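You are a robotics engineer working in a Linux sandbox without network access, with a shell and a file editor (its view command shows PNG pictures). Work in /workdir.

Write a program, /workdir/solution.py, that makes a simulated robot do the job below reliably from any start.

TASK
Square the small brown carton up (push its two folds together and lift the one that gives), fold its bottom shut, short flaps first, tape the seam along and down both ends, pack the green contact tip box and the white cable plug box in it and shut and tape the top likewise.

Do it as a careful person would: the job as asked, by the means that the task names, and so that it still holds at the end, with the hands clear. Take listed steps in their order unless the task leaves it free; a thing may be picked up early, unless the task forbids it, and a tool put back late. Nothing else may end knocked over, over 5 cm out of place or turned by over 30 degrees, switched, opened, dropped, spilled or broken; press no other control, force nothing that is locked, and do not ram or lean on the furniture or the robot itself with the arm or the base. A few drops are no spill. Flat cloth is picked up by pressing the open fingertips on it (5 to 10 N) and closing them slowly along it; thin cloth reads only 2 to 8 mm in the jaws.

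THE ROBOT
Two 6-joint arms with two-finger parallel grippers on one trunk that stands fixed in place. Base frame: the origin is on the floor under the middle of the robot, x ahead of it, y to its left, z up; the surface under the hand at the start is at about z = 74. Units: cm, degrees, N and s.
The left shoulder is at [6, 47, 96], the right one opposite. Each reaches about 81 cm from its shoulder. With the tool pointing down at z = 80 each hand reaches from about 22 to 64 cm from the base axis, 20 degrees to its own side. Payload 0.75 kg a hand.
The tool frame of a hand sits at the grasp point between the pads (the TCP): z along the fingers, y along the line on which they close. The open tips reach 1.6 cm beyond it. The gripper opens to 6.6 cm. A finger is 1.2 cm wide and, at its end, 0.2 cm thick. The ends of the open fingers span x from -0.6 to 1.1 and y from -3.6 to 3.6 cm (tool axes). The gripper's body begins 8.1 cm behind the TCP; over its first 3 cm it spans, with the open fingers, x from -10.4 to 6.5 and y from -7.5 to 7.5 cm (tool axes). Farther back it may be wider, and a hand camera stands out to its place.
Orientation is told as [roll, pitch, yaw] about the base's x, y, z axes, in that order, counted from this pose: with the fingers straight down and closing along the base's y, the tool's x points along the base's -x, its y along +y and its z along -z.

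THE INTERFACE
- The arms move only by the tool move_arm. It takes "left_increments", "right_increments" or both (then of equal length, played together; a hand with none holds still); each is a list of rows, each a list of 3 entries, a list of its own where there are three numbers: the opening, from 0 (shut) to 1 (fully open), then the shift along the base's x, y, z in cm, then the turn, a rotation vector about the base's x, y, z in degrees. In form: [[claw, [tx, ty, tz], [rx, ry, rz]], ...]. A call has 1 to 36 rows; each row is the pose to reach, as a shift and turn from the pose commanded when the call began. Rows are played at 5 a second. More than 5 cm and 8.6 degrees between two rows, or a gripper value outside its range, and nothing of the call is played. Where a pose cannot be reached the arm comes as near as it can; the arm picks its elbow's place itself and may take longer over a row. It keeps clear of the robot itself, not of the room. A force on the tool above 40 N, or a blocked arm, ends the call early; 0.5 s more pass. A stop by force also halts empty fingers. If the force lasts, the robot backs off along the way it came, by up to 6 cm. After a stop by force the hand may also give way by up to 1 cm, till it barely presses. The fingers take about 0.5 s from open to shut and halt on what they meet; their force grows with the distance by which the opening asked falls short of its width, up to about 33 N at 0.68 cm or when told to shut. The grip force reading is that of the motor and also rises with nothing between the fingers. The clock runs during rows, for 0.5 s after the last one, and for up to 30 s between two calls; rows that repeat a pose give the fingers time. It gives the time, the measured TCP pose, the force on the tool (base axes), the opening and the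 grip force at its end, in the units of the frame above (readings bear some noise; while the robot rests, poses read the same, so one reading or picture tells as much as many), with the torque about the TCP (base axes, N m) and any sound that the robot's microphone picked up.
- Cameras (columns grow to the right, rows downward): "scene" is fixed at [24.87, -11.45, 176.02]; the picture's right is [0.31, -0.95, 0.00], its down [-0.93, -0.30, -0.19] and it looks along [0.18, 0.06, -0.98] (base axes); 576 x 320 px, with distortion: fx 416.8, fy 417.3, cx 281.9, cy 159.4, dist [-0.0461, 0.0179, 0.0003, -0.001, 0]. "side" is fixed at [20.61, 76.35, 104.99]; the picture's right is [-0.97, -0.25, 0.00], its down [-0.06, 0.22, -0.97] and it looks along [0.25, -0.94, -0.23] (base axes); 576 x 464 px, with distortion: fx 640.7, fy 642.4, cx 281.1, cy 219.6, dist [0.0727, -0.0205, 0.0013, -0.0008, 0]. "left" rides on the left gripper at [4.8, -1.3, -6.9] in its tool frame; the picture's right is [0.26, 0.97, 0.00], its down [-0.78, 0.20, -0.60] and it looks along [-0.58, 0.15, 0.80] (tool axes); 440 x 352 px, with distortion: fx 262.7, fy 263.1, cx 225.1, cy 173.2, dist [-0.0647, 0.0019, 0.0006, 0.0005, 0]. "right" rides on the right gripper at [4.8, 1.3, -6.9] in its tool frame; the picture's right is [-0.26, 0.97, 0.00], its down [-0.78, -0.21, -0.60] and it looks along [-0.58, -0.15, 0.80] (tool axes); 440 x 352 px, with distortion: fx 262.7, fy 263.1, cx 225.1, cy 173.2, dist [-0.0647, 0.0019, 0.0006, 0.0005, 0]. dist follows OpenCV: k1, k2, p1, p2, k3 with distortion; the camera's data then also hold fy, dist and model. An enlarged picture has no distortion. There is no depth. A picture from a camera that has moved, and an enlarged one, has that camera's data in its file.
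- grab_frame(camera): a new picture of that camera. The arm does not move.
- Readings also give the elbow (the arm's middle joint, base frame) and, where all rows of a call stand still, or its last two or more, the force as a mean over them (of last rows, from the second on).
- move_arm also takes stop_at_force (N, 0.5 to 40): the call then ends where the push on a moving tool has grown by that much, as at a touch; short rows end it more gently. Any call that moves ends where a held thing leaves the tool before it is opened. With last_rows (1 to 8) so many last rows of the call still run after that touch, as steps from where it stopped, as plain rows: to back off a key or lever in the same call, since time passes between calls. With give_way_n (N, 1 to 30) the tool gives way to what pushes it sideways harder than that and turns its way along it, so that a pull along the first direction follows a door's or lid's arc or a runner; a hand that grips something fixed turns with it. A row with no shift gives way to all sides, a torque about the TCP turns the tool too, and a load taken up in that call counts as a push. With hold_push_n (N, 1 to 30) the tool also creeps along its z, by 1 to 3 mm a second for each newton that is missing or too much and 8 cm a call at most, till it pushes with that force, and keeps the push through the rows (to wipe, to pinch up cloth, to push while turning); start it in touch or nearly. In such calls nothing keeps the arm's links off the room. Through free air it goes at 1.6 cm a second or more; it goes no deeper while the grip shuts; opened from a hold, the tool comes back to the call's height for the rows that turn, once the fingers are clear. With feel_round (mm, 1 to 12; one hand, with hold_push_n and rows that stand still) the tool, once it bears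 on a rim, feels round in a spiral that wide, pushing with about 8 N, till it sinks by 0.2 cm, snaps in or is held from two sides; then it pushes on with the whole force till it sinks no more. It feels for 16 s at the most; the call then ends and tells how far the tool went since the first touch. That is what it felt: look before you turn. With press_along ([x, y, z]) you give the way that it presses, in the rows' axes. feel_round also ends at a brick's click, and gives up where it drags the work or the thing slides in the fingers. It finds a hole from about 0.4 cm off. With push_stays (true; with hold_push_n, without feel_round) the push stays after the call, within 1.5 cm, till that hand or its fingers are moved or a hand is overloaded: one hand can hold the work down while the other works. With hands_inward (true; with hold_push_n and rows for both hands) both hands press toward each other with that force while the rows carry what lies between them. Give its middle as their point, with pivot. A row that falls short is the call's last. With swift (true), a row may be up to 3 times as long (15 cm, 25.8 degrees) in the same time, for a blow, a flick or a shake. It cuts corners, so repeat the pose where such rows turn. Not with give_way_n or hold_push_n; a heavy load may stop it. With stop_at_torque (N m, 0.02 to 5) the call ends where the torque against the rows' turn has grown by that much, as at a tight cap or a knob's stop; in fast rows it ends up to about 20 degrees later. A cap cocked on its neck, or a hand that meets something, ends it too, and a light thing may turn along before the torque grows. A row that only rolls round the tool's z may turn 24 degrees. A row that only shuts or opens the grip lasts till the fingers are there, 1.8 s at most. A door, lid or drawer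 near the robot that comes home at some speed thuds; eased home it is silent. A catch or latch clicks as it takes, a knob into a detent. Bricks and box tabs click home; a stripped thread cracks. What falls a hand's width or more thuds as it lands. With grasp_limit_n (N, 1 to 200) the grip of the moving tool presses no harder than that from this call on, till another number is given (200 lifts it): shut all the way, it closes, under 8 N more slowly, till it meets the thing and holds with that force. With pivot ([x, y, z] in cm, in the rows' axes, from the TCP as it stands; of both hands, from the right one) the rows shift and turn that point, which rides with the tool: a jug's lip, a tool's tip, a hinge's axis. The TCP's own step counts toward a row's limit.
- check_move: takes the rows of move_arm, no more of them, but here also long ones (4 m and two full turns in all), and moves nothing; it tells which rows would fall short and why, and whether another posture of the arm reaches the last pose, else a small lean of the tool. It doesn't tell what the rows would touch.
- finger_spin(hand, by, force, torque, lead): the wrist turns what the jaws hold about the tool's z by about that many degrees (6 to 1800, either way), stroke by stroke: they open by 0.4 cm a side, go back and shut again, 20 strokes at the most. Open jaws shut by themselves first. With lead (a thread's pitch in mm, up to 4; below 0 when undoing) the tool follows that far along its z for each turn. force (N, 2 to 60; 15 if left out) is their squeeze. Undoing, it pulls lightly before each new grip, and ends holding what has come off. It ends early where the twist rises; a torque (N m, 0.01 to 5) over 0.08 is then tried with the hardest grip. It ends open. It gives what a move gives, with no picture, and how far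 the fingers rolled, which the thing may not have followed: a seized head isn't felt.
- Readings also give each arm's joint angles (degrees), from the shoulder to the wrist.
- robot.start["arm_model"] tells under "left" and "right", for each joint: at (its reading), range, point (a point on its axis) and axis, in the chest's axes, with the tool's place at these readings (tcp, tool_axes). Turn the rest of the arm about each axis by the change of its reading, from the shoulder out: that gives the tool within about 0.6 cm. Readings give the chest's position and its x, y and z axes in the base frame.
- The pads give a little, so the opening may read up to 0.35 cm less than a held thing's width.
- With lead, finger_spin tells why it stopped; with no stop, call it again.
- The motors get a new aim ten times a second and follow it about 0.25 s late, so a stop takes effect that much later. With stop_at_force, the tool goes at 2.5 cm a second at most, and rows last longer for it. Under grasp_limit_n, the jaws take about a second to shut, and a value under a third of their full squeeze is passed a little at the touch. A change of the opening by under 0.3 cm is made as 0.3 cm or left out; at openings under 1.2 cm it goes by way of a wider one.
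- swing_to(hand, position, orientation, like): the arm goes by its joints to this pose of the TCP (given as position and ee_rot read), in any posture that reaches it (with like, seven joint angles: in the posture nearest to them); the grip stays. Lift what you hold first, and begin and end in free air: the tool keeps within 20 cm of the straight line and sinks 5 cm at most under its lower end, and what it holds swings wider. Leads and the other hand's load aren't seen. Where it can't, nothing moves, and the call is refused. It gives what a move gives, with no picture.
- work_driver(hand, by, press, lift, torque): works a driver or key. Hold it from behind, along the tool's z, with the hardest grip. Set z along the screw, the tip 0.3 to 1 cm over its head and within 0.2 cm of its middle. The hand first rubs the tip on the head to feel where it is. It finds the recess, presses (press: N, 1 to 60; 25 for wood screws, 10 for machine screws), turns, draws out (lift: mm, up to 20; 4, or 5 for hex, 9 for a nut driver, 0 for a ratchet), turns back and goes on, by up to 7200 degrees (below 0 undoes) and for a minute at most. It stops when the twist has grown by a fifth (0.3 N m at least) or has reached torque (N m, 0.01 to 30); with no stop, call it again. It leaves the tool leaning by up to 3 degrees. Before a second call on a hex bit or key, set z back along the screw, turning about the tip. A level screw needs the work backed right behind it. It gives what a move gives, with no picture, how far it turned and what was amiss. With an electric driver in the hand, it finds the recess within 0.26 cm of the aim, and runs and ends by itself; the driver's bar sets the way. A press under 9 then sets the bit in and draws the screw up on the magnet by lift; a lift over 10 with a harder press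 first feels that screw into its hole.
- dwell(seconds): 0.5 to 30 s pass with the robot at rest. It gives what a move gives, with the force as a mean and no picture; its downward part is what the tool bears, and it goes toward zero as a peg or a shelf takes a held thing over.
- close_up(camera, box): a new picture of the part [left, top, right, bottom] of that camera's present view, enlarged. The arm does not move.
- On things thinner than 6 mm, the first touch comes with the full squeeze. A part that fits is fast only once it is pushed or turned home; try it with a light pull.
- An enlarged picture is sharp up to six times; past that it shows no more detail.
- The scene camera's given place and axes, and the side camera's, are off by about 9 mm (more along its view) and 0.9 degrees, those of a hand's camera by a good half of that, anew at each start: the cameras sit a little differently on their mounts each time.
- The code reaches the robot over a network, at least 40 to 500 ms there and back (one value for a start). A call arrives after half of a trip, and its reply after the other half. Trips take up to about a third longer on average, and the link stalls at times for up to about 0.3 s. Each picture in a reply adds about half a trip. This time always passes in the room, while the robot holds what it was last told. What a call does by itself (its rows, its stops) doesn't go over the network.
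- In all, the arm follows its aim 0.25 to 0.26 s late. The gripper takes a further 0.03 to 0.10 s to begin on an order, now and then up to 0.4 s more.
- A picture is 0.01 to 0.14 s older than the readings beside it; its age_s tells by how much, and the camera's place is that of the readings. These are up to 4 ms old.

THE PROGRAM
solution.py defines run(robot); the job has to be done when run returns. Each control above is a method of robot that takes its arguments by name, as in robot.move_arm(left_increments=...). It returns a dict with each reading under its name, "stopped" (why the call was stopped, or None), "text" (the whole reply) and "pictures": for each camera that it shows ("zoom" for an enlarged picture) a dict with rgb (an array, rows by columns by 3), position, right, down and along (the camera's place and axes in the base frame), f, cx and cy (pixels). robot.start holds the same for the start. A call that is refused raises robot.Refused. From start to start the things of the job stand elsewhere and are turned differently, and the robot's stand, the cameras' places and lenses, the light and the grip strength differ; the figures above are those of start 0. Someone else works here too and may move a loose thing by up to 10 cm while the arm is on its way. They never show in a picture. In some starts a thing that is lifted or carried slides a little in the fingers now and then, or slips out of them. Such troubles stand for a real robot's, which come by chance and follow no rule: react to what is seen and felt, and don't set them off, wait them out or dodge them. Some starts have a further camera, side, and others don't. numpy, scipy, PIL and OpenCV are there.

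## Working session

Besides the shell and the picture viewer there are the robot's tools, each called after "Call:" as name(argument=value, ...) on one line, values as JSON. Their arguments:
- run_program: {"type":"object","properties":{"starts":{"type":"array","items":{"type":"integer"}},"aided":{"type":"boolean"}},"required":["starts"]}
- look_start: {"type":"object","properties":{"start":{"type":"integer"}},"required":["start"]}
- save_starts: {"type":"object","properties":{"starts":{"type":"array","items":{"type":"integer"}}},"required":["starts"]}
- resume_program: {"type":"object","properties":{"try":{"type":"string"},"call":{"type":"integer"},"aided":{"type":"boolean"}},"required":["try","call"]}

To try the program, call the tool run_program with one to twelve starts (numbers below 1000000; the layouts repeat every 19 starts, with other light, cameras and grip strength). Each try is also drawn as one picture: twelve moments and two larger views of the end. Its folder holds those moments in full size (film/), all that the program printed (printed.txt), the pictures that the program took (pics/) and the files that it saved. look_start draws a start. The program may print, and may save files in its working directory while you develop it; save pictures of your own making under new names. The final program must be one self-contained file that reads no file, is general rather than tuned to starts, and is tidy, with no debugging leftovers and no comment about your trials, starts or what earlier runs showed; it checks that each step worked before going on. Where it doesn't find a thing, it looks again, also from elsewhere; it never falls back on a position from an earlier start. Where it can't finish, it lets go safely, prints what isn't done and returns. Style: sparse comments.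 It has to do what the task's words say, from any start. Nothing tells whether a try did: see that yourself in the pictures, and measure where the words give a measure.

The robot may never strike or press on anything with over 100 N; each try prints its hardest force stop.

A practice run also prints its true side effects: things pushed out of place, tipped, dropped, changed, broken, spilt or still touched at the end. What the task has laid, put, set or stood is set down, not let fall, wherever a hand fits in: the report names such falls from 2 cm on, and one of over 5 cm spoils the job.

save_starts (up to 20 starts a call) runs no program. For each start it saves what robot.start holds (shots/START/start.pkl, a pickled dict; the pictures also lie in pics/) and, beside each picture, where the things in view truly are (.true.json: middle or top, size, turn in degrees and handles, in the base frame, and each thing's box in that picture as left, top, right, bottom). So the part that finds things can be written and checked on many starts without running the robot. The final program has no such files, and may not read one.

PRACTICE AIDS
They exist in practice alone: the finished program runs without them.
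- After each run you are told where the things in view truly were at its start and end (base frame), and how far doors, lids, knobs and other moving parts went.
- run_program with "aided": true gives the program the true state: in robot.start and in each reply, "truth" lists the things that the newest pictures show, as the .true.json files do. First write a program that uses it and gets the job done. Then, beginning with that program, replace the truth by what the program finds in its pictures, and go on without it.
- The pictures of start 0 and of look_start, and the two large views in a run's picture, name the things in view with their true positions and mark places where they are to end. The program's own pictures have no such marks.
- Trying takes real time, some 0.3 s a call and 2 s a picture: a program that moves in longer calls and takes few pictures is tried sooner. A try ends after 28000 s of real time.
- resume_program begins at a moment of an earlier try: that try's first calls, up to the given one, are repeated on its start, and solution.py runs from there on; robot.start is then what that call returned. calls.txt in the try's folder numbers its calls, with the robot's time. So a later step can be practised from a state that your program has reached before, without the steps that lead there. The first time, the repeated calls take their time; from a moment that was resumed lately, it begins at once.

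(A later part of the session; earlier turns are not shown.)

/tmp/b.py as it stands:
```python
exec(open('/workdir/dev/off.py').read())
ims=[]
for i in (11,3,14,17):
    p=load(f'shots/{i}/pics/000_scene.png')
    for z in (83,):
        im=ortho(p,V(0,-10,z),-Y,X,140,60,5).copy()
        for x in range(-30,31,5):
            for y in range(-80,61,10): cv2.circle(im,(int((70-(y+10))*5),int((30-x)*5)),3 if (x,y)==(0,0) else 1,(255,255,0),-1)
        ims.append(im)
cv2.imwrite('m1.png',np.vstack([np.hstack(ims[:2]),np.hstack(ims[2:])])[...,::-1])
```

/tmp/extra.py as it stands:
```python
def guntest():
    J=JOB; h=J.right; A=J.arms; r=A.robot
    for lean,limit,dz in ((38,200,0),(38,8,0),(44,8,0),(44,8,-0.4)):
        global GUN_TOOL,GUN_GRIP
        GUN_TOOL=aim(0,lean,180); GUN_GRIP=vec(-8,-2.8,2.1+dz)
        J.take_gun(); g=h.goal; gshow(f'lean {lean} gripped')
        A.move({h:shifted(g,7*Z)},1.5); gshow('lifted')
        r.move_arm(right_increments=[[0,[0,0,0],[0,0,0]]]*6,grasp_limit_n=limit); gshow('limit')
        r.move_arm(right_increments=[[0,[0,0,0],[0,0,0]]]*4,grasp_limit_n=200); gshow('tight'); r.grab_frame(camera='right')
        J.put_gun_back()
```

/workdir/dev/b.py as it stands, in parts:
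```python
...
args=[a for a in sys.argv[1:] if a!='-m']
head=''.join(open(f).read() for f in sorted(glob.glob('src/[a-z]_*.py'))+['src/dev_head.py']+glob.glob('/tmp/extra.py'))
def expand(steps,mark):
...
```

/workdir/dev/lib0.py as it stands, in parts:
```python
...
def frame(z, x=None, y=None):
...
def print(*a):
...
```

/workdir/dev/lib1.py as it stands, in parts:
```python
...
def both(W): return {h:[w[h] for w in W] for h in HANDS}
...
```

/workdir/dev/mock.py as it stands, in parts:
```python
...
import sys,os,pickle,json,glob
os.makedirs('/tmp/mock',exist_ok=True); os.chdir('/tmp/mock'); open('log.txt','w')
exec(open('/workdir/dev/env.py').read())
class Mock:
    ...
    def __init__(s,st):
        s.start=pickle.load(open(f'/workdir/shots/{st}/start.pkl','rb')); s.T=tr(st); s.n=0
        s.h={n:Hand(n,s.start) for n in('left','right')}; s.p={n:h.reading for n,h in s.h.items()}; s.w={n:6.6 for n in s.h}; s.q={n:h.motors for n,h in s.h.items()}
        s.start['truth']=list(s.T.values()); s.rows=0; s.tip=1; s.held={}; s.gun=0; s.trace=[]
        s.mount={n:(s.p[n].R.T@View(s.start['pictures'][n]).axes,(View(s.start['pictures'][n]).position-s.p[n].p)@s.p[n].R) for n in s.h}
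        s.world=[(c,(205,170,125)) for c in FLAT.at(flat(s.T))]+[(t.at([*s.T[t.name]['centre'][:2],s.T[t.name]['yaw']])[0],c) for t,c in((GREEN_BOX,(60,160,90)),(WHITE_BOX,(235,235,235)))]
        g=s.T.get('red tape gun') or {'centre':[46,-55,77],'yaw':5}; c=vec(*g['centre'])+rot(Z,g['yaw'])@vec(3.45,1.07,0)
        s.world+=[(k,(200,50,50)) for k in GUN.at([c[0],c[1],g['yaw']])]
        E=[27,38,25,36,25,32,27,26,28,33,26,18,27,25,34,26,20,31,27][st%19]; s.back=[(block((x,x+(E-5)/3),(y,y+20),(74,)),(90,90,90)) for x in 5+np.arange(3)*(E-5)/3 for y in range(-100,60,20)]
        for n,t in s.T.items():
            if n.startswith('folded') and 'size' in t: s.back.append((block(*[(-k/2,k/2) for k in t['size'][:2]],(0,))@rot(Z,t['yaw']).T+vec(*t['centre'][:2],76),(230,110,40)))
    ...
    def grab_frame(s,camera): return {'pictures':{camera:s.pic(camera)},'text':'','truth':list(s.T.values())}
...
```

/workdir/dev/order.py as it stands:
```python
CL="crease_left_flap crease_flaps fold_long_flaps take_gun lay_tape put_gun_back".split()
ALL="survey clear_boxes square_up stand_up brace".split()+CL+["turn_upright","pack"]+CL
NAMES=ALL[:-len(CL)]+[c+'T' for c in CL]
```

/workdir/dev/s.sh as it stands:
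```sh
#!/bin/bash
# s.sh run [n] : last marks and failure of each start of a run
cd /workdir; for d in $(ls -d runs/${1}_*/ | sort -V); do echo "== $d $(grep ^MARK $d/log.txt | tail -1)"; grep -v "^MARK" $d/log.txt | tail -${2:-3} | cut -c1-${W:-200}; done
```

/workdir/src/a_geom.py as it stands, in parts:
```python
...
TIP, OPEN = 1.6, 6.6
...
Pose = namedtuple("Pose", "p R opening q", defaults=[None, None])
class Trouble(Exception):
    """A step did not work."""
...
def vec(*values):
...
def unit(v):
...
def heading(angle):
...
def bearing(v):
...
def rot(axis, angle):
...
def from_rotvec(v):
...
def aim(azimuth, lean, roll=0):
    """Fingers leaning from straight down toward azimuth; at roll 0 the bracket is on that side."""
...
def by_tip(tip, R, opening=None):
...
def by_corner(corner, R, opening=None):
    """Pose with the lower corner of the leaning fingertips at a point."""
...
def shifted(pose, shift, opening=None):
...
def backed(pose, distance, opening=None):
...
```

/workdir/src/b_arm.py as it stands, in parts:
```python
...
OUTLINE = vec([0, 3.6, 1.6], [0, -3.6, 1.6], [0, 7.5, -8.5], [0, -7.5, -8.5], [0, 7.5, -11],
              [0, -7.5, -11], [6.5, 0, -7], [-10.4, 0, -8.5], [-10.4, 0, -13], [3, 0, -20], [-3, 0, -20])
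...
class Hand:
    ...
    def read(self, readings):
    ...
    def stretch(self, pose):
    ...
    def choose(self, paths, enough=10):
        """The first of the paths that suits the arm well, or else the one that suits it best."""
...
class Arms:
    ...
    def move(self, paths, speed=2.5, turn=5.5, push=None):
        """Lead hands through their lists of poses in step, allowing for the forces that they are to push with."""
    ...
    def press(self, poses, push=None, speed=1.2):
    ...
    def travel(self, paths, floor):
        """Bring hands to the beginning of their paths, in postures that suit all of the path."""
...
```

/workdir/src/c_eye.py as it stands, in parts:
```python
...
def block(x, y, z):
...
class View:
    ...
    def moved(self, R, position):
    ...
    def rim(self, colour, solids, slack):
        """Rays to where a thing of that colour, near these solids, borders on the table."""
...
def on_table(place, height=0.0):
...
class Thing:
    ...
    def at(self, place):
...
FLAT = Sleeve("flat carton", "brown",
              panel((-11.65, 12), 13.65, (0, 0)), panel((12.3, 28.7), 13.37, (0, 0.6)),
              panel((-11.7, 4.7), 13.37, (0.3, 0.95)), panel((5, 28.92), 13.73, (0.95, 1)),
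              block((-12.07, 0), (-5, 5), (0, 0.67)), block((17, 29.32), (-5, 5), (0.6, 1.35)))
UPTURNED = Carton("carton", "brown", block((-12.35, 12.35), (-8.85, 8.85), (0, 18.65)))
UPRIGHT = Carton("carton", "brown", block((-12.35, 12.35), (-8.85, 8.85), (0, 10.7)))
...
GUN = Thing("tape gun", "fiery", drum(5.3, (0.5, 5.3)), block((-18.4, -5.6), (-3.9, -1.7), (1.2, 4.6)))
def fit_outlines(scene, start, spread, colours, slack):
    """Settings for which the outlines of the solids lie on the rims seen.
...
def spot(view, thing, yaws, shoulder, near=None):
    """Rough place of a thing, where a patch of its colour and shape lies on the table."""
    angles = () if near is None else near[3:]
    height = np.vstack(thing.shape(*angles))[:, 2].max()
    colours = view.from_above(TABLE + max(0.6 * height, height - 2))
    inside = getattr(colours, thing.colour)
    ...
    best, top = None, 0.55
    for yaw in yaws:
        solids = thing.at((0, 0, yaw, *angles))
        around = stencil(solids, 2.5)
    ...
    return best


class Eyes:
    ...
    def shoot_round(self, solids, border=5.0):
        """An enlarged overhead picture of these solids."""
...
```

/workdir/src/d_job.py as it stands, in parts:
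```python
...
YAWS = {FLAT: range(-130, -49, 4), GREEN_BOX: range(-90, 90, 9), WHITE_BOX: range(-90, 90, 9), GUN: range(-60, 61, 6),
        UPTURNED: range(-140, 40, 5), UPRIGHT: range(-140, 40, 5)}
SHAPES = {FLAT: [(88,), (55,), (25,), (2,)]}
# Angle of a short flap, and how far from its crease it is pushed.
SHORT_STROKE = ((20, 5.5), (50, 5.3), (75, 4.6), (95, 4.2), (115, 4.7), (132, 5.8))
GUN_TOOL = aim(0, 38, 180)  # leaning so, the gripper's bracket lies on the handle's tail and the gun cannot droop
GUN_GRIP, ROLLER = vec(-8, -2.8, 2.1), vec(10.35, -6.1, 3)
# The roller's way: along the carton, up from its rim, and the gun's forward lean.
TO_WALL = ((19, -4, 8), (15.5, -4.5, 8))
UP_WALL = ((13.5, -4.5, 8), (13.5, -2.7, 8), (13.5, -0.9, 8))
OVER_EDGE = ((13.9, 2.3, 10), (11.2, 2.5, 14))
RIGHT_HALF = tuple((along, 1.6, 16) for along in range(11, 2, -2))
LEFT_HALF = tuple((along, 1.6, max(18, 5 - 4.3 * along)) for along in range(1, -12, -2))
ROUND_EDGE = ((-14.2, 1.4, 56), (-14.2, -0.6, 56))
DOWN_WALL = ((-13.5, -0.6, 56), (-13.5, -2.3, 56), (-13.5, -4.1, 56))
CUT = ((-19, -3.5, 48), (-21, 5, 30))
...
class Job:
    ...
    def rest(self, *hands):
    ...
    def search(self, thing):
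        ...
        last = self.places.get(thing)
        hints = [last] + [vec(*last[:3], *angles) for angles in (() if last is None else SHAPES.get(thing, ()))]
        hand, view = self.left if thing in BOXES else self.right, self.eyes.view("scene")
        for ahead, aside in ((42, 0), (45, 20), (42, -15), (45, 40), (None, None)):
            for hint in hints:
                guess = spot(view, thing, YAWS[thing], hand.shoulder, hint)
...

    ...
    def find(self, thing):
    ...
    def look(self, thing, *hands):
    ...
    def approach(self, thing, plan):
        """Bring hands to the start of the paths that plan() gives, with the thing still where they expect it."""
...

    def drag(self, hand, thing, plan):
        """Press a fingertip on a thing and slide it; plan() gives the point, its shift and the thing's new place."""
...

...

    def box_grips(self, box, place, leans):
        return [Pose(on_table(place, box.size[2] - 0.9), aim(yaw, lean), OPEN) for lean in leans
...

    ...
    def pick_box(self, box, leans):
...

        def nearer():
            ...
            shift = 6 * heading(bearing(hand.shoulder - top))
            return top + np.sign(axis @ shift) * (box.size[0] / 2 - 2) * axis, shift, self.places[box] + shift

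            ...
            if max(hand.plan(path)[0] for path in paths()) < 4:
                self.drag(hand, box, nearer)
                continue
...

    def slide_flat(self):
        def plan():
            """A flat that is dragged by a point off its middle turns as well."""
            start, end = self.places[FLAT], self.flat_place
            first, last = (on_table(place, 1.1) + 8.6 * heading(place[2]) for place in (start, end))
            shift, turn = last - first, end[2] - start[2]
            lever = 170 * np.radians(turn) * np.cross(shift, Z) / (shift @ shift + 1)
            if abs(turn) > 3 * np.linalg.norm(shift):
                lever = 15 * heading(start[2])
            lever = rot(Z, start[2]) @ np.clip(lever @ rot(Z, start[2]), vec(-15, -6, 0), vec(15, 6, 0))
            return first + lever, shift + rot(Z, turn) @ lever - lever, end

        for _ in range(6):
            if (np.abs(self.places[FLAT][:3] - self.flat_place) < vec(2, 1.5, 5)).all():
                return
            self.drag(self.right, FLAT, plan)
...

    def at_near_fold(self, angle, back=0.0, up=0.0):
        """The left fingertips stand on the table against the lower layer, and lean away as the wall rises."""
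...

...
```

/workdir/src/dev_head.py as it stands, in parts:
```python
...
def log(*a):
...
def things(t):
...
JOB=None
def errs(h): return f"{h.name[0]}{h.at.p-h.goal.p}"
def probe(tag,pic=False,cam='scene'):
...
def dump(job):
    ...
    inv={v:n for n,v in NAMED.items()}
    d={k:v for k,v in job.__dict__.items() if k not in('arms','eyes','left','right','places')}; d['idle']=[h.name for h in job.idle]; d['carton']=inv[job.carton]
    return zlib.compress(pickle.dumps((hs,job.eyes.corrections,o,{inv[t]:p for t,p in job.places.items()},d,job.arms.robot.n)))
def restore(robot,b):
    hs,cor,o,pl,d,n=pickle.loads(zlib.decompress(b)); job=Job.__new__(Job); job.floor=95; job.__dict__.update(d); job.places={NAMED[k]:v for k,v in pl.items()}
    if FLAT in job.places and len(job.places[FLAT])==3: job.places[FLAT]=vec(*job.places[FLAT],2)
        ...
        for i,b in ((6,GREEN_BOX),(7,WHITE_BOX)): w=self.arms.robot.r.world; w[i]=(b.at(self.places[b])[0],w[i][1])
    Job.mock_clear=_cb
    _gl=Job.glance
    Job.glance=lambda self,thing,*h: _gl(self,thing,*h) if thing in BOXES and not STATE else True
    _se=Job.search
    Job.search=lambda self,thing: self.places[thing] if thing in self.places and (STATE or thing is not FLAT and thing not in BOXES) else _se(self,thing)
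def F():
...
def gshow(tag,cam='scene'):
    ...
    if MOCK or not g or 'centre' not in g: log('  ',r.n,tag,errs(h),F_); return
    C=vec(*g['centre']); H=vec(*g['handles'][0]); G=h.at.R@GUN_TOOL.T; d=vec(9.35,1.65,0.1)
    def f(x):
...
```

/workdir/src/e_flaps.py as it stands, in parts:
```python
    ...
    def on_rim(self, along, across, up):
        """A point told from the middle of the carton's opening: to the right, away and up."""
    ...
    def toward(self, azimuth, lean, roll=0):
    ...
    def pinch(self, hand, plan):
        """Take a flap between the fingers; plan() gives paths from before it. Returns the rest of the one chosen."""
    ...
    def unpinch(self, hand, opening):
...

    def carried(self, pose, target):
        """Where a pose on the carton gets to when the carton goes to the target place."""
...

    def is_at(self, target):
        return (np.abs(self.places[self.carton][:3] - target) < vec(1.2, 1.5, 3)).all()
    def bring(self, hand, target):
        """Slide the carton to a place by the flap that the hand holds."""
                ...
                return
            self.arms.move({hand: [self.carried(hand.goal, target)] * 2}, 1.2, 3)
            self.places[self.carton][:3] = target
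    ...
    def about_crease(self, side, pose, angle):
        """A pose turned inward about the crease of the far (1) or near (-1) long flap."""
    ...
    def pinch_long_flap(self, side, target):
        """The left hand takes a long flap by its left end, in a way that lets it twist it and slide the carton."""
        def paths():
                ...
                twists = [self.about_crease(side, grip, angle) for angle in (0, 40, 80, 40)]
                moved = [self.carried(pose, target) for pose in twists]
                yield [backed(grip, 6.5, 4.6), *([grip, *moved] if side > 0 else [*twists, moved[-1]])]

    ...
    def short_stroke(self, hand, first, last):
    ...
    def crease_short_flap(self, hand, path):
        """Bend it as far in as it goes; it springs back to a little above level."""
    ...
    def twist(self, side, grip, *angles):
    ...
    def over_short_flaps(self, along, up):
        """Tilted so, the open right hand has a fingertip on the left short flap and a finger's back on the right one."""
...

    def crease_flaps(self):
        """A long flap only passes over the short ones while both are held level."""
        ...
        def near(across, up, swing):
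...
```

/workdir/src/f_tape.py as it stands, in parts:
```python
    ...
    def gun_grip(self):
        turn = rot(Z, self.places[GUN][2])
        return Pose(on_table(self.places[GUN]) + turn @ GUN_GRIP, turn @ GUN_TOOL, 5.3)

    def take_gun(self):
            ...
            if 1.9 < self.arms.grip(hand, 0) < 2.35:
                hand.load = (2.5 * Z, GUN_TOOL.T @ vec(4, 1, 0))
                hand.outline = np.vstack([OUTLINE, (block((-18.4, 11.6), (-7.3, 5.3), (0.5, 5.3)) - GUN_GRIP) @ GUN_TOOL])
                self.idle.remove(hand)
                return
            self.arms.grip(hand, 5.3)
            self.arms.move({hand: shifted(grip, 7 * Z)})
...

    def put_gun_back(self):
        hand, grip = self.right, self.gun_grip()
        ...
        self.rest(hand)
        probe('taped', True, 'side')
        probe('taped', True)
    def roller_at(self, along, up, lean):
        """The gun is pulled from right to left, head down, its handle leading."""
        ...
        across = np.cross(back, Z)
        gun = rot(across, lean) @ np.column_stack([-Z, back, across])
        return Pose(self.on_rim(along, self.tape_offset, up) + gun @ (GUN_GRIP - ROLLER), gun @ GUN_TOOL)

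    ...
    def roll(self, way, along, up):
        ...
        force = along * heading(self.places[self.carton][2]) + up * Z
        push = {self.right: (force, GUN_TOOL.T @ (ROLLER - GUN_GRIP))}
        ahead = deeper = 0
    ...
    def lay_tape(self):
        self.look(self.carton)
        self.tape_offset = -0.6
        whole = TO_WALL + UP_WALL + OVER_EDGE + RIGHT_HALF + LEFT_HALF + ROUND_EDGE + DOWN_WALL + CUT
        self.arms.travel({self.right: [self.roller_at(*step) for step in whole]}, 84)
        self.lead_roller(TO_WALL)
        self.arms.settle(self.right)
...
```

View /workdir/m1.png

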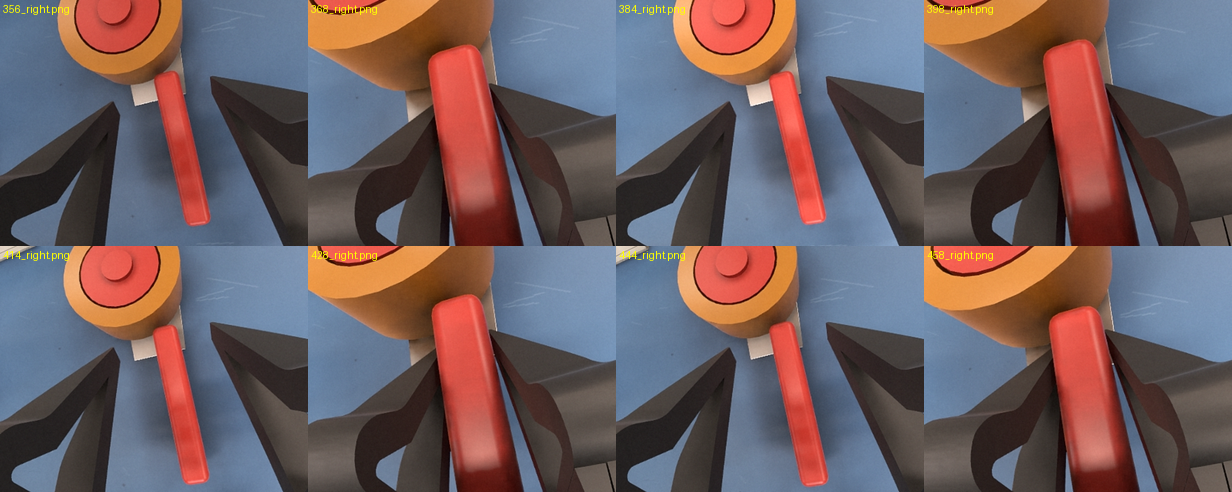

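```bash
cd /workdir
python3 - <<'E'
p='src/c_eye.py'; s=open(p).read()
s=s.replace("""    for yaw in yaws:
        solids = thing.at((0, 0, yaw, *angles))""","""    for yaw in yaws if not isinstance(thing, Carton) else near[2] + vec(*yaws):
        solids = thing.at((0, 0, yaw, *angles))""")
open(p,'w').write(s)

p='src/d_job.py'; s=open(p).read()
s=s.replace("UPTURNED: range(-140, 40, 5), UPRIGHT: range(-140, 40, 5)}","UPTURNED: range(-40, 41, 5), UPRIGHT: range(-40, 41, 5)}")
s=s.replace("""        hints = [last] + [vec(*last[:3], *angles) for angles in (() if last is None else SHAPES.get(thing, ()))]
""","""        hints = [last]
        if last is not None and not isinstance(thing, Carton):
            hints += [vec(*last[:3], angle) for angle in (88, 55, 25, 2)] if thing is FLAT else [None]
""")
s=s.replace("SHAPES = {FLAT: [(88,), (55,), (25,), (2,)]}\n","")
a=s.index("    def drag("); b=s.index("    def box_grips")
s=s[:a]+'''    def carried(self, thing, pose, target):
        """Where a pose on a thing gets to when the thing goes to the target place."""
        place = self.places[thing]
        turn = rot(Z, target[2] - place[2])
        return Pose(on_table(target) + turn @ (pose.p - on_table(place)), turn @ pose.R)

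    def drag(self, hand, thing, plan, opening):
        """Press the fingertips on a thing and slide it; plan() gives the point to press and the places to pass."""
        def paths():
            point, places = plan()
            touches = (by_tip(point, aim(bearing(point - hand.shoulder), *slant))
                       for slant in ((0, 0), (10, 0), (20, 90), (27, 90))[:2 if opening else 4])
            return {hand: hand.choose([shifted(touch, 5 * Z, opening), touch, *(self.carried(thing, touch, place) for place in places)]
                                      for touch in touches)}

        _, touch, *way = self.approach(thing, paths)[hand]
        end = plan()[1][-1]
        self.arms.move({hand: shifted(touch, Z)})
        self.arms.move({hand: touch}, 0.5, push={hand: (-7 * Z, TIP * Z)})
        for pose in way:
            self.arms.move({hand: pose}, 1.5, push={hand: (3 * unit(pose.p - hand.goal.p) - 7 * Z, TIP * Z)})
        probe("drag")
        self.arms.move({hand: [shifted(way[-1], up * Z) for up in (0, 6)]})
        self.places[thing][:3] = end
        self.look(thing)

'''+s[b:]
s=s.replace("(box.size[0] / 2 - 2) * axis, shift, self.places[box] + shift","(box.size[0] / 2 - 2) * axis, [self.places[box] + shift]")
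s=s.replace("self.drag(hand, box, nearer)","self.drag(hand, box, nearer, 0)")
a=s.index("    def slide_flat"); b=s.index("    def at_near_fold")
s=s[:a]+'''    def slide_flat(self):
        def plan():
            """A flat only turns under the fingertips while it slides, so a short way is made longer."""
            start, end = self.places[FLAT][:3], self.flat_place
            first, last = (on_table(place, 1.1) + 9.5 * heading(place[2]) for place in (start, end))
            lacking = np.clip(abs(end[2] - start[2]) - np.linalg.norm(last - first), 0, 10)
            return first, [(start + end) / 2 - lacking / 2 * X, end]

        for ease in (1, 1, 1, 1.5, 2, 2.5):
            if (np.abs(self.places[FLAT][:3] - self.flat_place) < ease * vec(1.8, 1.5, 5)).all():
                return
            self.drag(self.right, FLAT, plan, OPEN)
        raise Trouble("cannot slide the flat carton into place")

'''+s[b:]
open(p,'w').write(s)

p='src/e_flaps.py'; s=open(p).read()
a=s.index("    def carried"); b=s.index("    def is_at")
s=s[:a]+s[b:]
s=s.replace("self.carried(hand.goal, target)","self.carried(self.carton, hand.goal, target)").replace("self.carried(pose, target)","self.carried(self.carton, pose, target)")
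s=s.replace("yield [backed(grip, 6.5, 4.6), *([grip, *moved] if side > 0 else [*twists, moved[-1]])]","yield [backed(grip, 6.5, 4.6), *([grip, *moved] if side > 0 else [*twists, *moved[:1:-1]])]")
a=s.index("    def crease_flaps")
s=s[:a]+'''    def onto_long_flap(self, side):
        """The right fingertips come down on a long flap so squarely that they also hold the carton in place."""
        across = heading(self.places[self.carton][2] + 90)
        return self.right.choose([by_tip(self.on_rim(6, 3.5 * side, up), rot(across, tilt) @ self.toward(90, lean), 0)
                                  for up in (11, 5, 1.9, 0.3)] for tilt, lean in ((15, 0), (15, 8), (25, 8), (35, 8)))

    def take_over(self, side, grip, path):
        """The right hand takes a long flap from the left one, so flat that pressing it does not shove the carton."""
        self.twist(side, grip, 60, 80, 80)
        self.arms.move({self.right: path[:2]})
        self.arms.move({self.right: [path[2]] * 2}, 1.0, push={self.right: (-3 * Z, TIP * Z)})
        probe("taken" + F(), True)
        self.twist(side, grip, 72)
        self.unpinch(self.left, 1.8)
        self.idle.remove(self.right)
        self.arms.press({self.right: path[3]}, {self.right: (-9 * Z, TIP * Z)}, 0.8)
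        probe("pressed" + F(), True)

    def crease_flaps(self):
        """A long flap only passes over the short ones while both are held level."""
        left, right = self.left, self.right
        self.find(self.carton)
        self.pinch_long_flap(1, self.work_place)
        self.bring(left, self.work_place)
        grip = left.goal
        path = self.short_stroke(right, 6, 3.5)
        self.arms.travel({right: path}, self.floor)
        self.crease_short_flap(right, path)
        clear, *down = (self.over_short_flaps(*step) for step in ((-6.2, 13), (-6.2, 5), (-5.8, 2), (-5.5, -1.2)))
        onto = self.onto_long_flap(1)
        self.arms.travel({right: [clear, *down, clear, *onto]}, self.floor)
        self.arms.move({right: down[0]})
        self.arms.move({right: down[1:]}, 1.2)
        probe("both" + F(), True)
        self.twist(1, grip, 25, 45, 45)
        self.arms.move({right: [down[1], clear, onto[0]]}, 1.8)
        self.take_over(1, grip, onto)
        self.places[self.carton][4:] = 90, 0, 90

        self.pinch_long_flap(-1, self.tape_place)
        grip = left.goal
        self.twist(-1, grip, 25, 40, 60, 80, 80, 60)
        self.arms.move({right: onto[2::-1], left: self.about_crease(-1, grip, 40)}, 1.5)
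        self.idle.append(right)
        self.rest(right)
        self.places[self.carton][4:6] = 35
        self.bring(left, self.tape_place)

    def fold_long_flaps(self):
        """The right hand takes the near flap over; the left folds the far one and ends up holding both."""
        left, right = self.left, self.right
        onto = self.onto_long_flap(-1)
        self.arms.travel({right: onto}, self.floor)
        self.take_over(-1, self.about_crease(-1, left.goal, -40), onto)
        self.places[self.carton][5:] = 90
        path = self.approach(self.carton, lambda: {left: left.choose(
            [by_corner(self.on_rim(-3, across - OPEN / 2, up), self.toward(0, lean), OPEN) for across, up in LONG_STROKE]
            for lean in (45, 35, 52))})[left]
        self.arms.move({left: path[1:]}, 1.0, push={left: (-9 * Z, TIP * Z)})
        probe("down" + F(), True)
        self.arms.move({right: onto[1::-1]})
        probe("shut" + F(), True)
        self.places[self.carton][4] = 90
        self.idle = [right]
'''
open(p,'w').write(s)

p='src/d_job.py'; s=open(p).read()
s=s.replace("GUN_TOOL = aim(0, 38, 180)  # leaning so, the gripper's bracket lies on the handle's tail and the gun cannot droop\nGUN_GRIP, ROLLER = vec(-8, -2.8, 2.1), vec(10.35, -6.1, 3)",
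"""# The finger that folds the far flap: across the carton, and up from its rim.
LONG_STROKE = ((6.2, 11), (6.2, 5.5), (5.2, 3.5), (3.7, 1.3), (3.3, 0.3), (3.3, 0.3))
# The tool and the roller in the gun's own frame. Leaning so, the gripper's bracket soon stops the gun's droop.
GUN_HOLD, ROLLER = Pose(vec(-8, -2.8, 2.1), aim(0, 38, 180)), vec(10.35, -6.1, 3)""")
open(p,'w').write(s)

p='src/f_tape.py'; s=open(p).read()
s=s.replace("turn @ GUN_GRIP, turn @ GUN_TOOL, 5.3)","turn @ GUN_HOLD.p, turn @ GUN_HOLD.R, 5.3)")
s=s.replace("""                hand.load = (2.5 * Z, GUN_TOOL.T @ vec(4, 1, 0))
                hand.outline = np.vstack([OUTLINE, (block((-18.4, 11.6), (-7.3, 5.3), (0.5, 5.3)) - GUN_GRIP) @ GUN_TOOL])
                self.idle.remove(hand)
                return
""","""                hand.load = (2.5 * Z, vec(4, 1, 0) @ GUN_HOLD.R)
                hand.outline = np.vstack([OUTLINE, (block((-18.4, 11.6), (-7.3, 5.3), (-1, 5.3)) - GUN_HOLD.p) @ GUN_HOLD.R])
                self.idle.remove(hand)
                return
""")
s=s.replace('''    def put_gun_back(self):''','''    def look_at_gun(self):
        """Show the gun's side to the overhead camera, to see how it has drooped and slid in the fingers."""
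        def hold(x):
            return Pose(GUN_HOLD.p + vec(x[2], 0, x[3]), from_rotvec((0, x[0], x[1])).T @ GUN_HOLD.R)

        def solids(x):
            return [tool.p + (corners - hold(x).p) @ hold(x).R @ tool.R.T for corners in GUN.solids]

        start = vec(7, 0, 0, 0)
        for aside, yaw in ((-46, 0), (-52, -15), (-42, -30)):
            self.arms.travel({self.right: Pose(vec(self.work_place[0] + 3, aside, 89), rot(Z, yaw) @ rot(X, 65) @ GUN_HOLD.R)}, 80)
            tool = self.right.at
            view = self.eyes.place(self.eyes.shoot_round(solids(start)))
            x, unsure, fitting = fit_outlines(lambda x: ([view], [solids(x)]), start, vec(6, 4, 0.6, 0.4), [GUN.colour], 3)
            log("  hold", x, unsure, fitting)
            if fitting > 0.7 and unsure[0] < 1:
                self.gun_hold = hold(x)
                return
        raise Trouble("cannot see the tape gun in the hand")

    def put_gun_back(self):''')
s=s.replace('''        gun = rot(across, lean) @ np.column_stack([-Z, back, across])
        return Pose(self.on_rim(along, self.tape_offset, up) + gun @ (GUN_GRIP - ROLLER), gun @ GUN_TOOL)''','''        gun = rot(back, self.gun_tilt) @ rot(across, lean) @ np.column_stack([-Z, back, across])
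        return Pose(self.on_rim(along, 0, up) + gun @ (self.gun_hold.p - ROLLER), gun @ self.gun_hold.R)''')
s=s.replace("(force, GUN_TOOL.T @ (ROLLER - GUN_GRIP))","(force, (ROLLER - self.gun_hold.p) @ self.gun_hold.R)")
s=s.replace('''        self.tape_offset = -0.6
        whole = TO_WALL + UP_WALL + OVER_EDGE + RIGHT_HALF + LEFT_HALF + ROUND_EDGE + DOWN_WALL + CUT
        self.arms.travel({self.right: [self.roller_at(*step) for step in whole]}, 84)
''','''        self.look_at_gun()
        for self.gun_tilt in (3, 6, 9, 12):
            path = [self.roller_at(*step) for step in TO_WALL + UP_WALL + OVER_EDGE + RIGHT_HALF + LEFT_HALF + ROUND_EDGE + DOWN_WALL + CUT]
            if self.right.plan(path)[0] > 5:
                break
        log("  tilt", self.gun_tilt, self.right.plan(path)[0])
        self.arms.travel({self.right: path}, 84)
''')
open(p,'w').write(s)
p='src/dev_head.py'; s=open(p).read()
s=s.replace("G=h.at.R@GUN_TOOL.T;","G=h.at.R@GUN_HOLD.R.T;")
s=s.replace("    Job.mock_clear=_cb\n","    Job.mock_clear=_cb\n    def _lg(self): self.gun_hold=Pose(GUN_HOLD.p,rot(Y,-11)@GUN_HOLD.R); self.arms.travel({self.right: Pose(vec(self.work_place[0] + 3, -46, 89),rot(X, 65) @ GUN_HOLD.R)}, 80)\n    Job.look_at_gun=_lg\n")
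open(p,'w').write(s)
E
rm /tmp/extra.py; cat > /tmp/t.py <<'E'
exec(open('dev/env.py').read())
j=Job.__new__(Job); j.carton=UPTURNED; j.right=HR; j.left=HL
for C in (UPTURNED,UPRIGHT):
 j.carton=C
 for x,y,yaw in ((39,-16,-48),(44,-14.3,-48),(47.5,-13,-48),(49,-12.5,-48),(47.5,-16,-48),(47.5,-16,-55),(47.5,-19,-48),(47.5,-13,-40)):
  j.places={C:vec(x,y,yaw,0,90,90,90)}; o=[]
  for d in (3,11):
    j.gun_hold=Pose(GUN_HOLD.p,rot(Y,-d)@GUN_HOLD.R)
    for j.gun_tilt in (3,6,9,12):
        P=[j.roller_at(*s) for s in TO_WALL + UP_WALL + OVER_EDGE + RIGHT_HALF + LEFT_HALF + ROUND_EDGE + DOWN_WALL + CUT]
        o.append(f"{HR.plan(P)[0]:.0f}")
    o.append('|')
  print(x,y,yaw,*o,np.array([HR.stretch(p) for p in P])[::2].round())
p=j.roller_at(0,0,0); print(p.p-j.on_rim(0,0,0),p.R[:,2])
E
python3 /tmp/t.py
```

```text
39 -16 -48 25 25 22 19 | 25 25 25 25 | [39. 36. 39. 40. 39. 39. 39. 40. 44. 50. 52. 51. 53.]
44 -14.3 -48 25 25 23 18 | 12 23 25 25 | [43. 41. 43. 43. 42. 42. 42. 43. 46. 51. 54. 53. 54.]
47.5 -13 -48 22 25 24 19 | 1 12 23 25 | [46. 44. 46. 46. 45. 45. 45. 45. 48. 53. 55. 54. 56.]
49 -12.5 -48 17 25 25 20 | -4 7 19 25 | [48. 45. 47. 47. 46. 46. 46. 46. 49. 53. 55. 54. 56.]
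47.5 -16 -48 25 25 25 18 | 21 25 25 25 | [46. 43. 45. 45. 44. 43. 43. 43. 45. 50. 52. 51. 53.]
47.5 -16 -55 13 23 18 13 | -9 2 13 23 | [43. 41. 43. 44. 43. 43. 44. 45. 49. 54. 57. 56. 57.]
47.5 -19 -48 25 25 25 18 | 25 25 25 25 | [45. 43. 45. 44. 43. 42. 42. 42. 43. 47. 49. 48. 50.]
47.5 -13 -40 25 25 25 19 | 25 25 25 25 | [49. 46. 48. 48. 46. 45. 44. 44. 44. 48. 49. 48. 50.]
39 -16 -48 12 10 2 -5 | 24 18 14 11 | [35. 32. 34. 34. 33. 33. 34. 35. 40. 47. 51. 50. 52.]
44 -14.3 -48 15 11 3 -5 | 25 22 16 13 | [39. 37. 38. 38. 37. 37. 37. 38. 42. 49. 52. 51. 53.]
47.5 -13 -48 18 13 5 -3 | 21 23 19 14 | [43. 40. 42. 42. 41. 40. 40. 41. 44. 50. 53. 53. 54.]
49 -12.5 -48 20 14 6 -2 | 19 21 21 15 | [44. 42. 43. 43. 42. 41. 41. 42. 45. 51. 54. 53. 54.]
47.5 -16 -48 20 12 4 -5 | 25 25 22 14 | [42. 39. 41. 41. 39. 39. 38. 39. 42. 48. 50. 50. 51.]
47.5 -16 -55 11 7 5 -1 | 14 18 13 7 | [39. 37. 39. 39. 39. 39. 39. 40. 45. 52. 55. 54. 56.]
47.5 -19 -48 18 10 3 -5 | 25 25 21 13 | [42. 39. 40. 40. 38. 37. 37. 37. 39. 45. 47. 47. 48.]
47.5 -13 -40 20 12 4 -4 | 25 25 23 15 | [46. 43. 44. 43. 41. 40. 40. 39. 41. 45. 48. 47. 48.]
[ 0.64 -4.37 18.14] [ 0.51  0.61 -0.6 ]
```

```bash
cd /workdir; cat > dev/mockall.sh <<'E'
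#!/bin/bash
# mockall.sh starts... : dry-run the whole job (two at a time), then build the whole job for real
cd /workdir; dev/b.py "survey mock_clear $(python3 -c "exec(open('dev/order.py').read());print(*ALL[2:])")"
printf '%s\n' "$@" | xargs -P2 -I{} sh -c 'MD=/tmp/mock{} python3 dev/mock.py {} 2>&1 | grep -v "^  [^!]\|^MARK\|^$" | cut -c1-220 | tail -8'
dev/b.py ...
E
chmod +x dev/mockall.sh; sed -i "s#os.makedirs('/tmp/mock',exist_ok=True); os.chdir('/tmp/mock')#MD=os.environ.get('MD','/tmp/mock'); os.makedirs(MD,exist_ok=True); os.chdir(MD)#" dev/mock.py; sed -i "s/{'centre':\[46,-55,77\],'yaw':5}/{'centre':[52,-55,77],'yaw':5}/" dev/mock.py; time dev/mockall.sh 1 3 4 9 11 14
```

```text
FAILED Traceback (most recent call last):
_pickle.PicklingError: Can't pickle <class 'solution.Pose'>: it's not the same object as solution.Pose
== 1 rows 2021
FAILED Traceback (most recent call last):
_pickle.PicklingError: Can't pickle <class 'solution.Pose'>: it's not the same object as solution.Pose
== 3 rows 1997
FAILED Traceback (most recent call last):
_pickle.PicklingError: Can't pickle <class 'solution.Pose'>: it's not the same object as solution.Pose
== 9 rows 1994
FAILED Traceback (most recent call last):
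_pickle.PicklingError: Can't pickle <class 'solution.Pose'>: it's not the same object as solution.Pose
== 4 rows 2039
FAILED Traceback (most recent call last):
_pickle.PicklingError: Can't pickle <class 'solution.Pose'>: it's not the same object as solution.Pose
== 11 rows 2070
FAILED Traceback (most recent call last):
_pickle.PicklingError: Can't pickle <class 'solution.Pose'>: it's not the same object as solution.Pose
== 14 rows 1971
real	0m42.987s
user	1m21.596s
sys	0m0.975s
```

```bash
cd /workdir; python3 - <<'E'
p='src/dev_head.py'; s=open(p).read()
s=s.replace("d={k:v for k,v in job.__dict__.items() if k not in","d={k:(tuple(v) if isinstance(v,Pose) else v) for k,v in job.__dict__.items() if k not in")
s=s.replace("job.__dict__.update(d);","job.__dict__.update({k:(Pose(*v) if k=='gun_hold' else v) for k,v in d.items()});")
open(p,'w').write(s)
E
time dev/mockall.sh 1 3 4 9 11 14
```

```text
FAILED Traceback (most recent call last):
NameError: name 'cshow' is not defined. Did you mean: 'gshow'?
== 1 rows 2262
FAILED Traceback (most recent call last):
NameError: name 'cshow' is not defined. Did you mean: 'gshow'?
== 3 rows 2240
FAILED Traceback (most recent call last):
NameError: name 'cshow' is not defined. Did you mean: 'gshow'?
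== 4 rows 2279
FAILED Traceback (most recent call last):
NameError: name 'cshow' is not defined. Did you mean: 'gshow'?
== 9 rows 2233
FAILED Traceback (most recent call last):
NameError: name 'cshow' is not defined. Did you mean: 'gshow'?
== 11 rows 2310
FAILED Traceback (most recent call last):
NameError: name 'cshow' is not defined. Did you mean: 'gshow'?
== 14 rows 2191
real	0m40.923s
user	1m19.644s
sys	0m0.864s
```

```bash
cd /workdir; cat >> src/dev_head.py <<'E'
def cshow(tag):
    r=JOB.arms.robot; f=F(); r.grab_frame(camera='scene'); T=things(r.truth); c=T.get('c',{})
    log('  ',r.n,tag,errs(JOB.left),errs(JOB.right),f,c.get('centre'),c.get('yaw'),c.get('tilt'))
E
sed -i "s/, True, 'side')/, True)/" src/d_job.py src/e_flaps.py; sed -i "/probe('taped', True)/d; s/probe('taped', True, 'side')/probe('taped', True)/" src/f_tape.py; grep -n "taped\|'side'" src/[a-z]_*.py; time dev/mockall.sh 1 3 4 9 11 14
```

```text
src/f_tape.py:56:        probe('taped', True)
{'name': 'green contact tip box', 'centre': [48.6, 15.7, 75.7], 'size': [10.0, 5.0, 3.5], 'yaw': 107.0, 'tilt': 0, 'foot_top_z': [74.0, 77.5]}
{'name': 'white cable plug box', 'centre': [63.1, 6.2, 76.2], 'size': [12.5, 5.5, 4.5], 'yaw': -92.0, 'tilt': 0, 'foot_top_z': [74.0, 78.5]}
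== 3 rows 3876
{'name': 'green contact tip box', 'centre': [46.7, 13.8, 75.7], 'size': [10.0, 5.0, 3.5], 'yaw': 57.0, 'tilt': 0, 'foot_top_z': [74.0, 77.5]}
{'name': 'white cable plug box', 'centre': [58.4, 14.1, 76.2], 'size': [12.5, 5.5, 4.5], 'yaw': 93.0, 'tilt': 0, 'foot_top_z': [74.0, 78.5]}
== 1 rows 3904
{'name': 'green contact tip box', 'centre': [40.5, 10.5, 75.7], 'size': [10.0, 5.0, 3.5], 'yaw': 66.0, 'tilt': 0, 'foot_top_z': [74.0, 77.5]}
{'name': 'white cable plug box', 'centre': [58.4, 18.2, 76.2], 'size': [12.5, 5.5, 4.5], 'yaw': 133.0, 'tilt': 0, 'foot_top_z': [74.0, 78.5]}
== 9 rows 3840
{'name': 'green contact tip box', 'centre': [38.2, 9.6, 75.7], 'size': [10.0, 5.0, 3.5], 'yaw': 139.0, 'tilt': 0, 'foot_top_z': [74.0, 77.5]}
{'name': 'white cable plug box', 'centre': [54.9, 1.2, 76.2], 'size': [12.5, 5.5, 4.5], 'yaw': -30.0, 'tilt': 0, 'foot_top_z': [74.0, 78.5]}
== 4 rows 3955
{'name': 'green contact tip box', 'centre': [37.4, 21.5, 75.7], 'size': [10.0, 5.0, 3.5], 'yaw': 102.0, 'tilt': 0, 'foot_top_z': [74.0, 77.5], 'box': [177, 11, 266, 65]}
{'name': 'white cable plug box', 'centre': [49.2, 14.2, 76.2], 'size': [12.5, 5.5, 4.5], 'yaw': -141.0, 'tilt': 0, 'foot_top_z': [74.0, 78.5], 'box': [98, 56, 187, 159]}
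== 11 rows 3989
{'name': 'green contact tip box', 'centre': [44.0, 16.5, 75.7], 'size': [10.0, 5.0, 3.5], 'yaw': -127.0, 'tilt': 0, 'foot_top_z': [74.0, 77.5]}
{'name': 'white cable plug box', 'centre': [58.8, 11.3, 76.2], 'size': [12.5, 5.5, 4.5], 'yaw': 82.0, 'tilt': 0, 'foot_top_z': [74.0, 78.5]}
== 14 rows 3793
real	0m47.166s
user	1m28.871s
sys	0m0.938s
```

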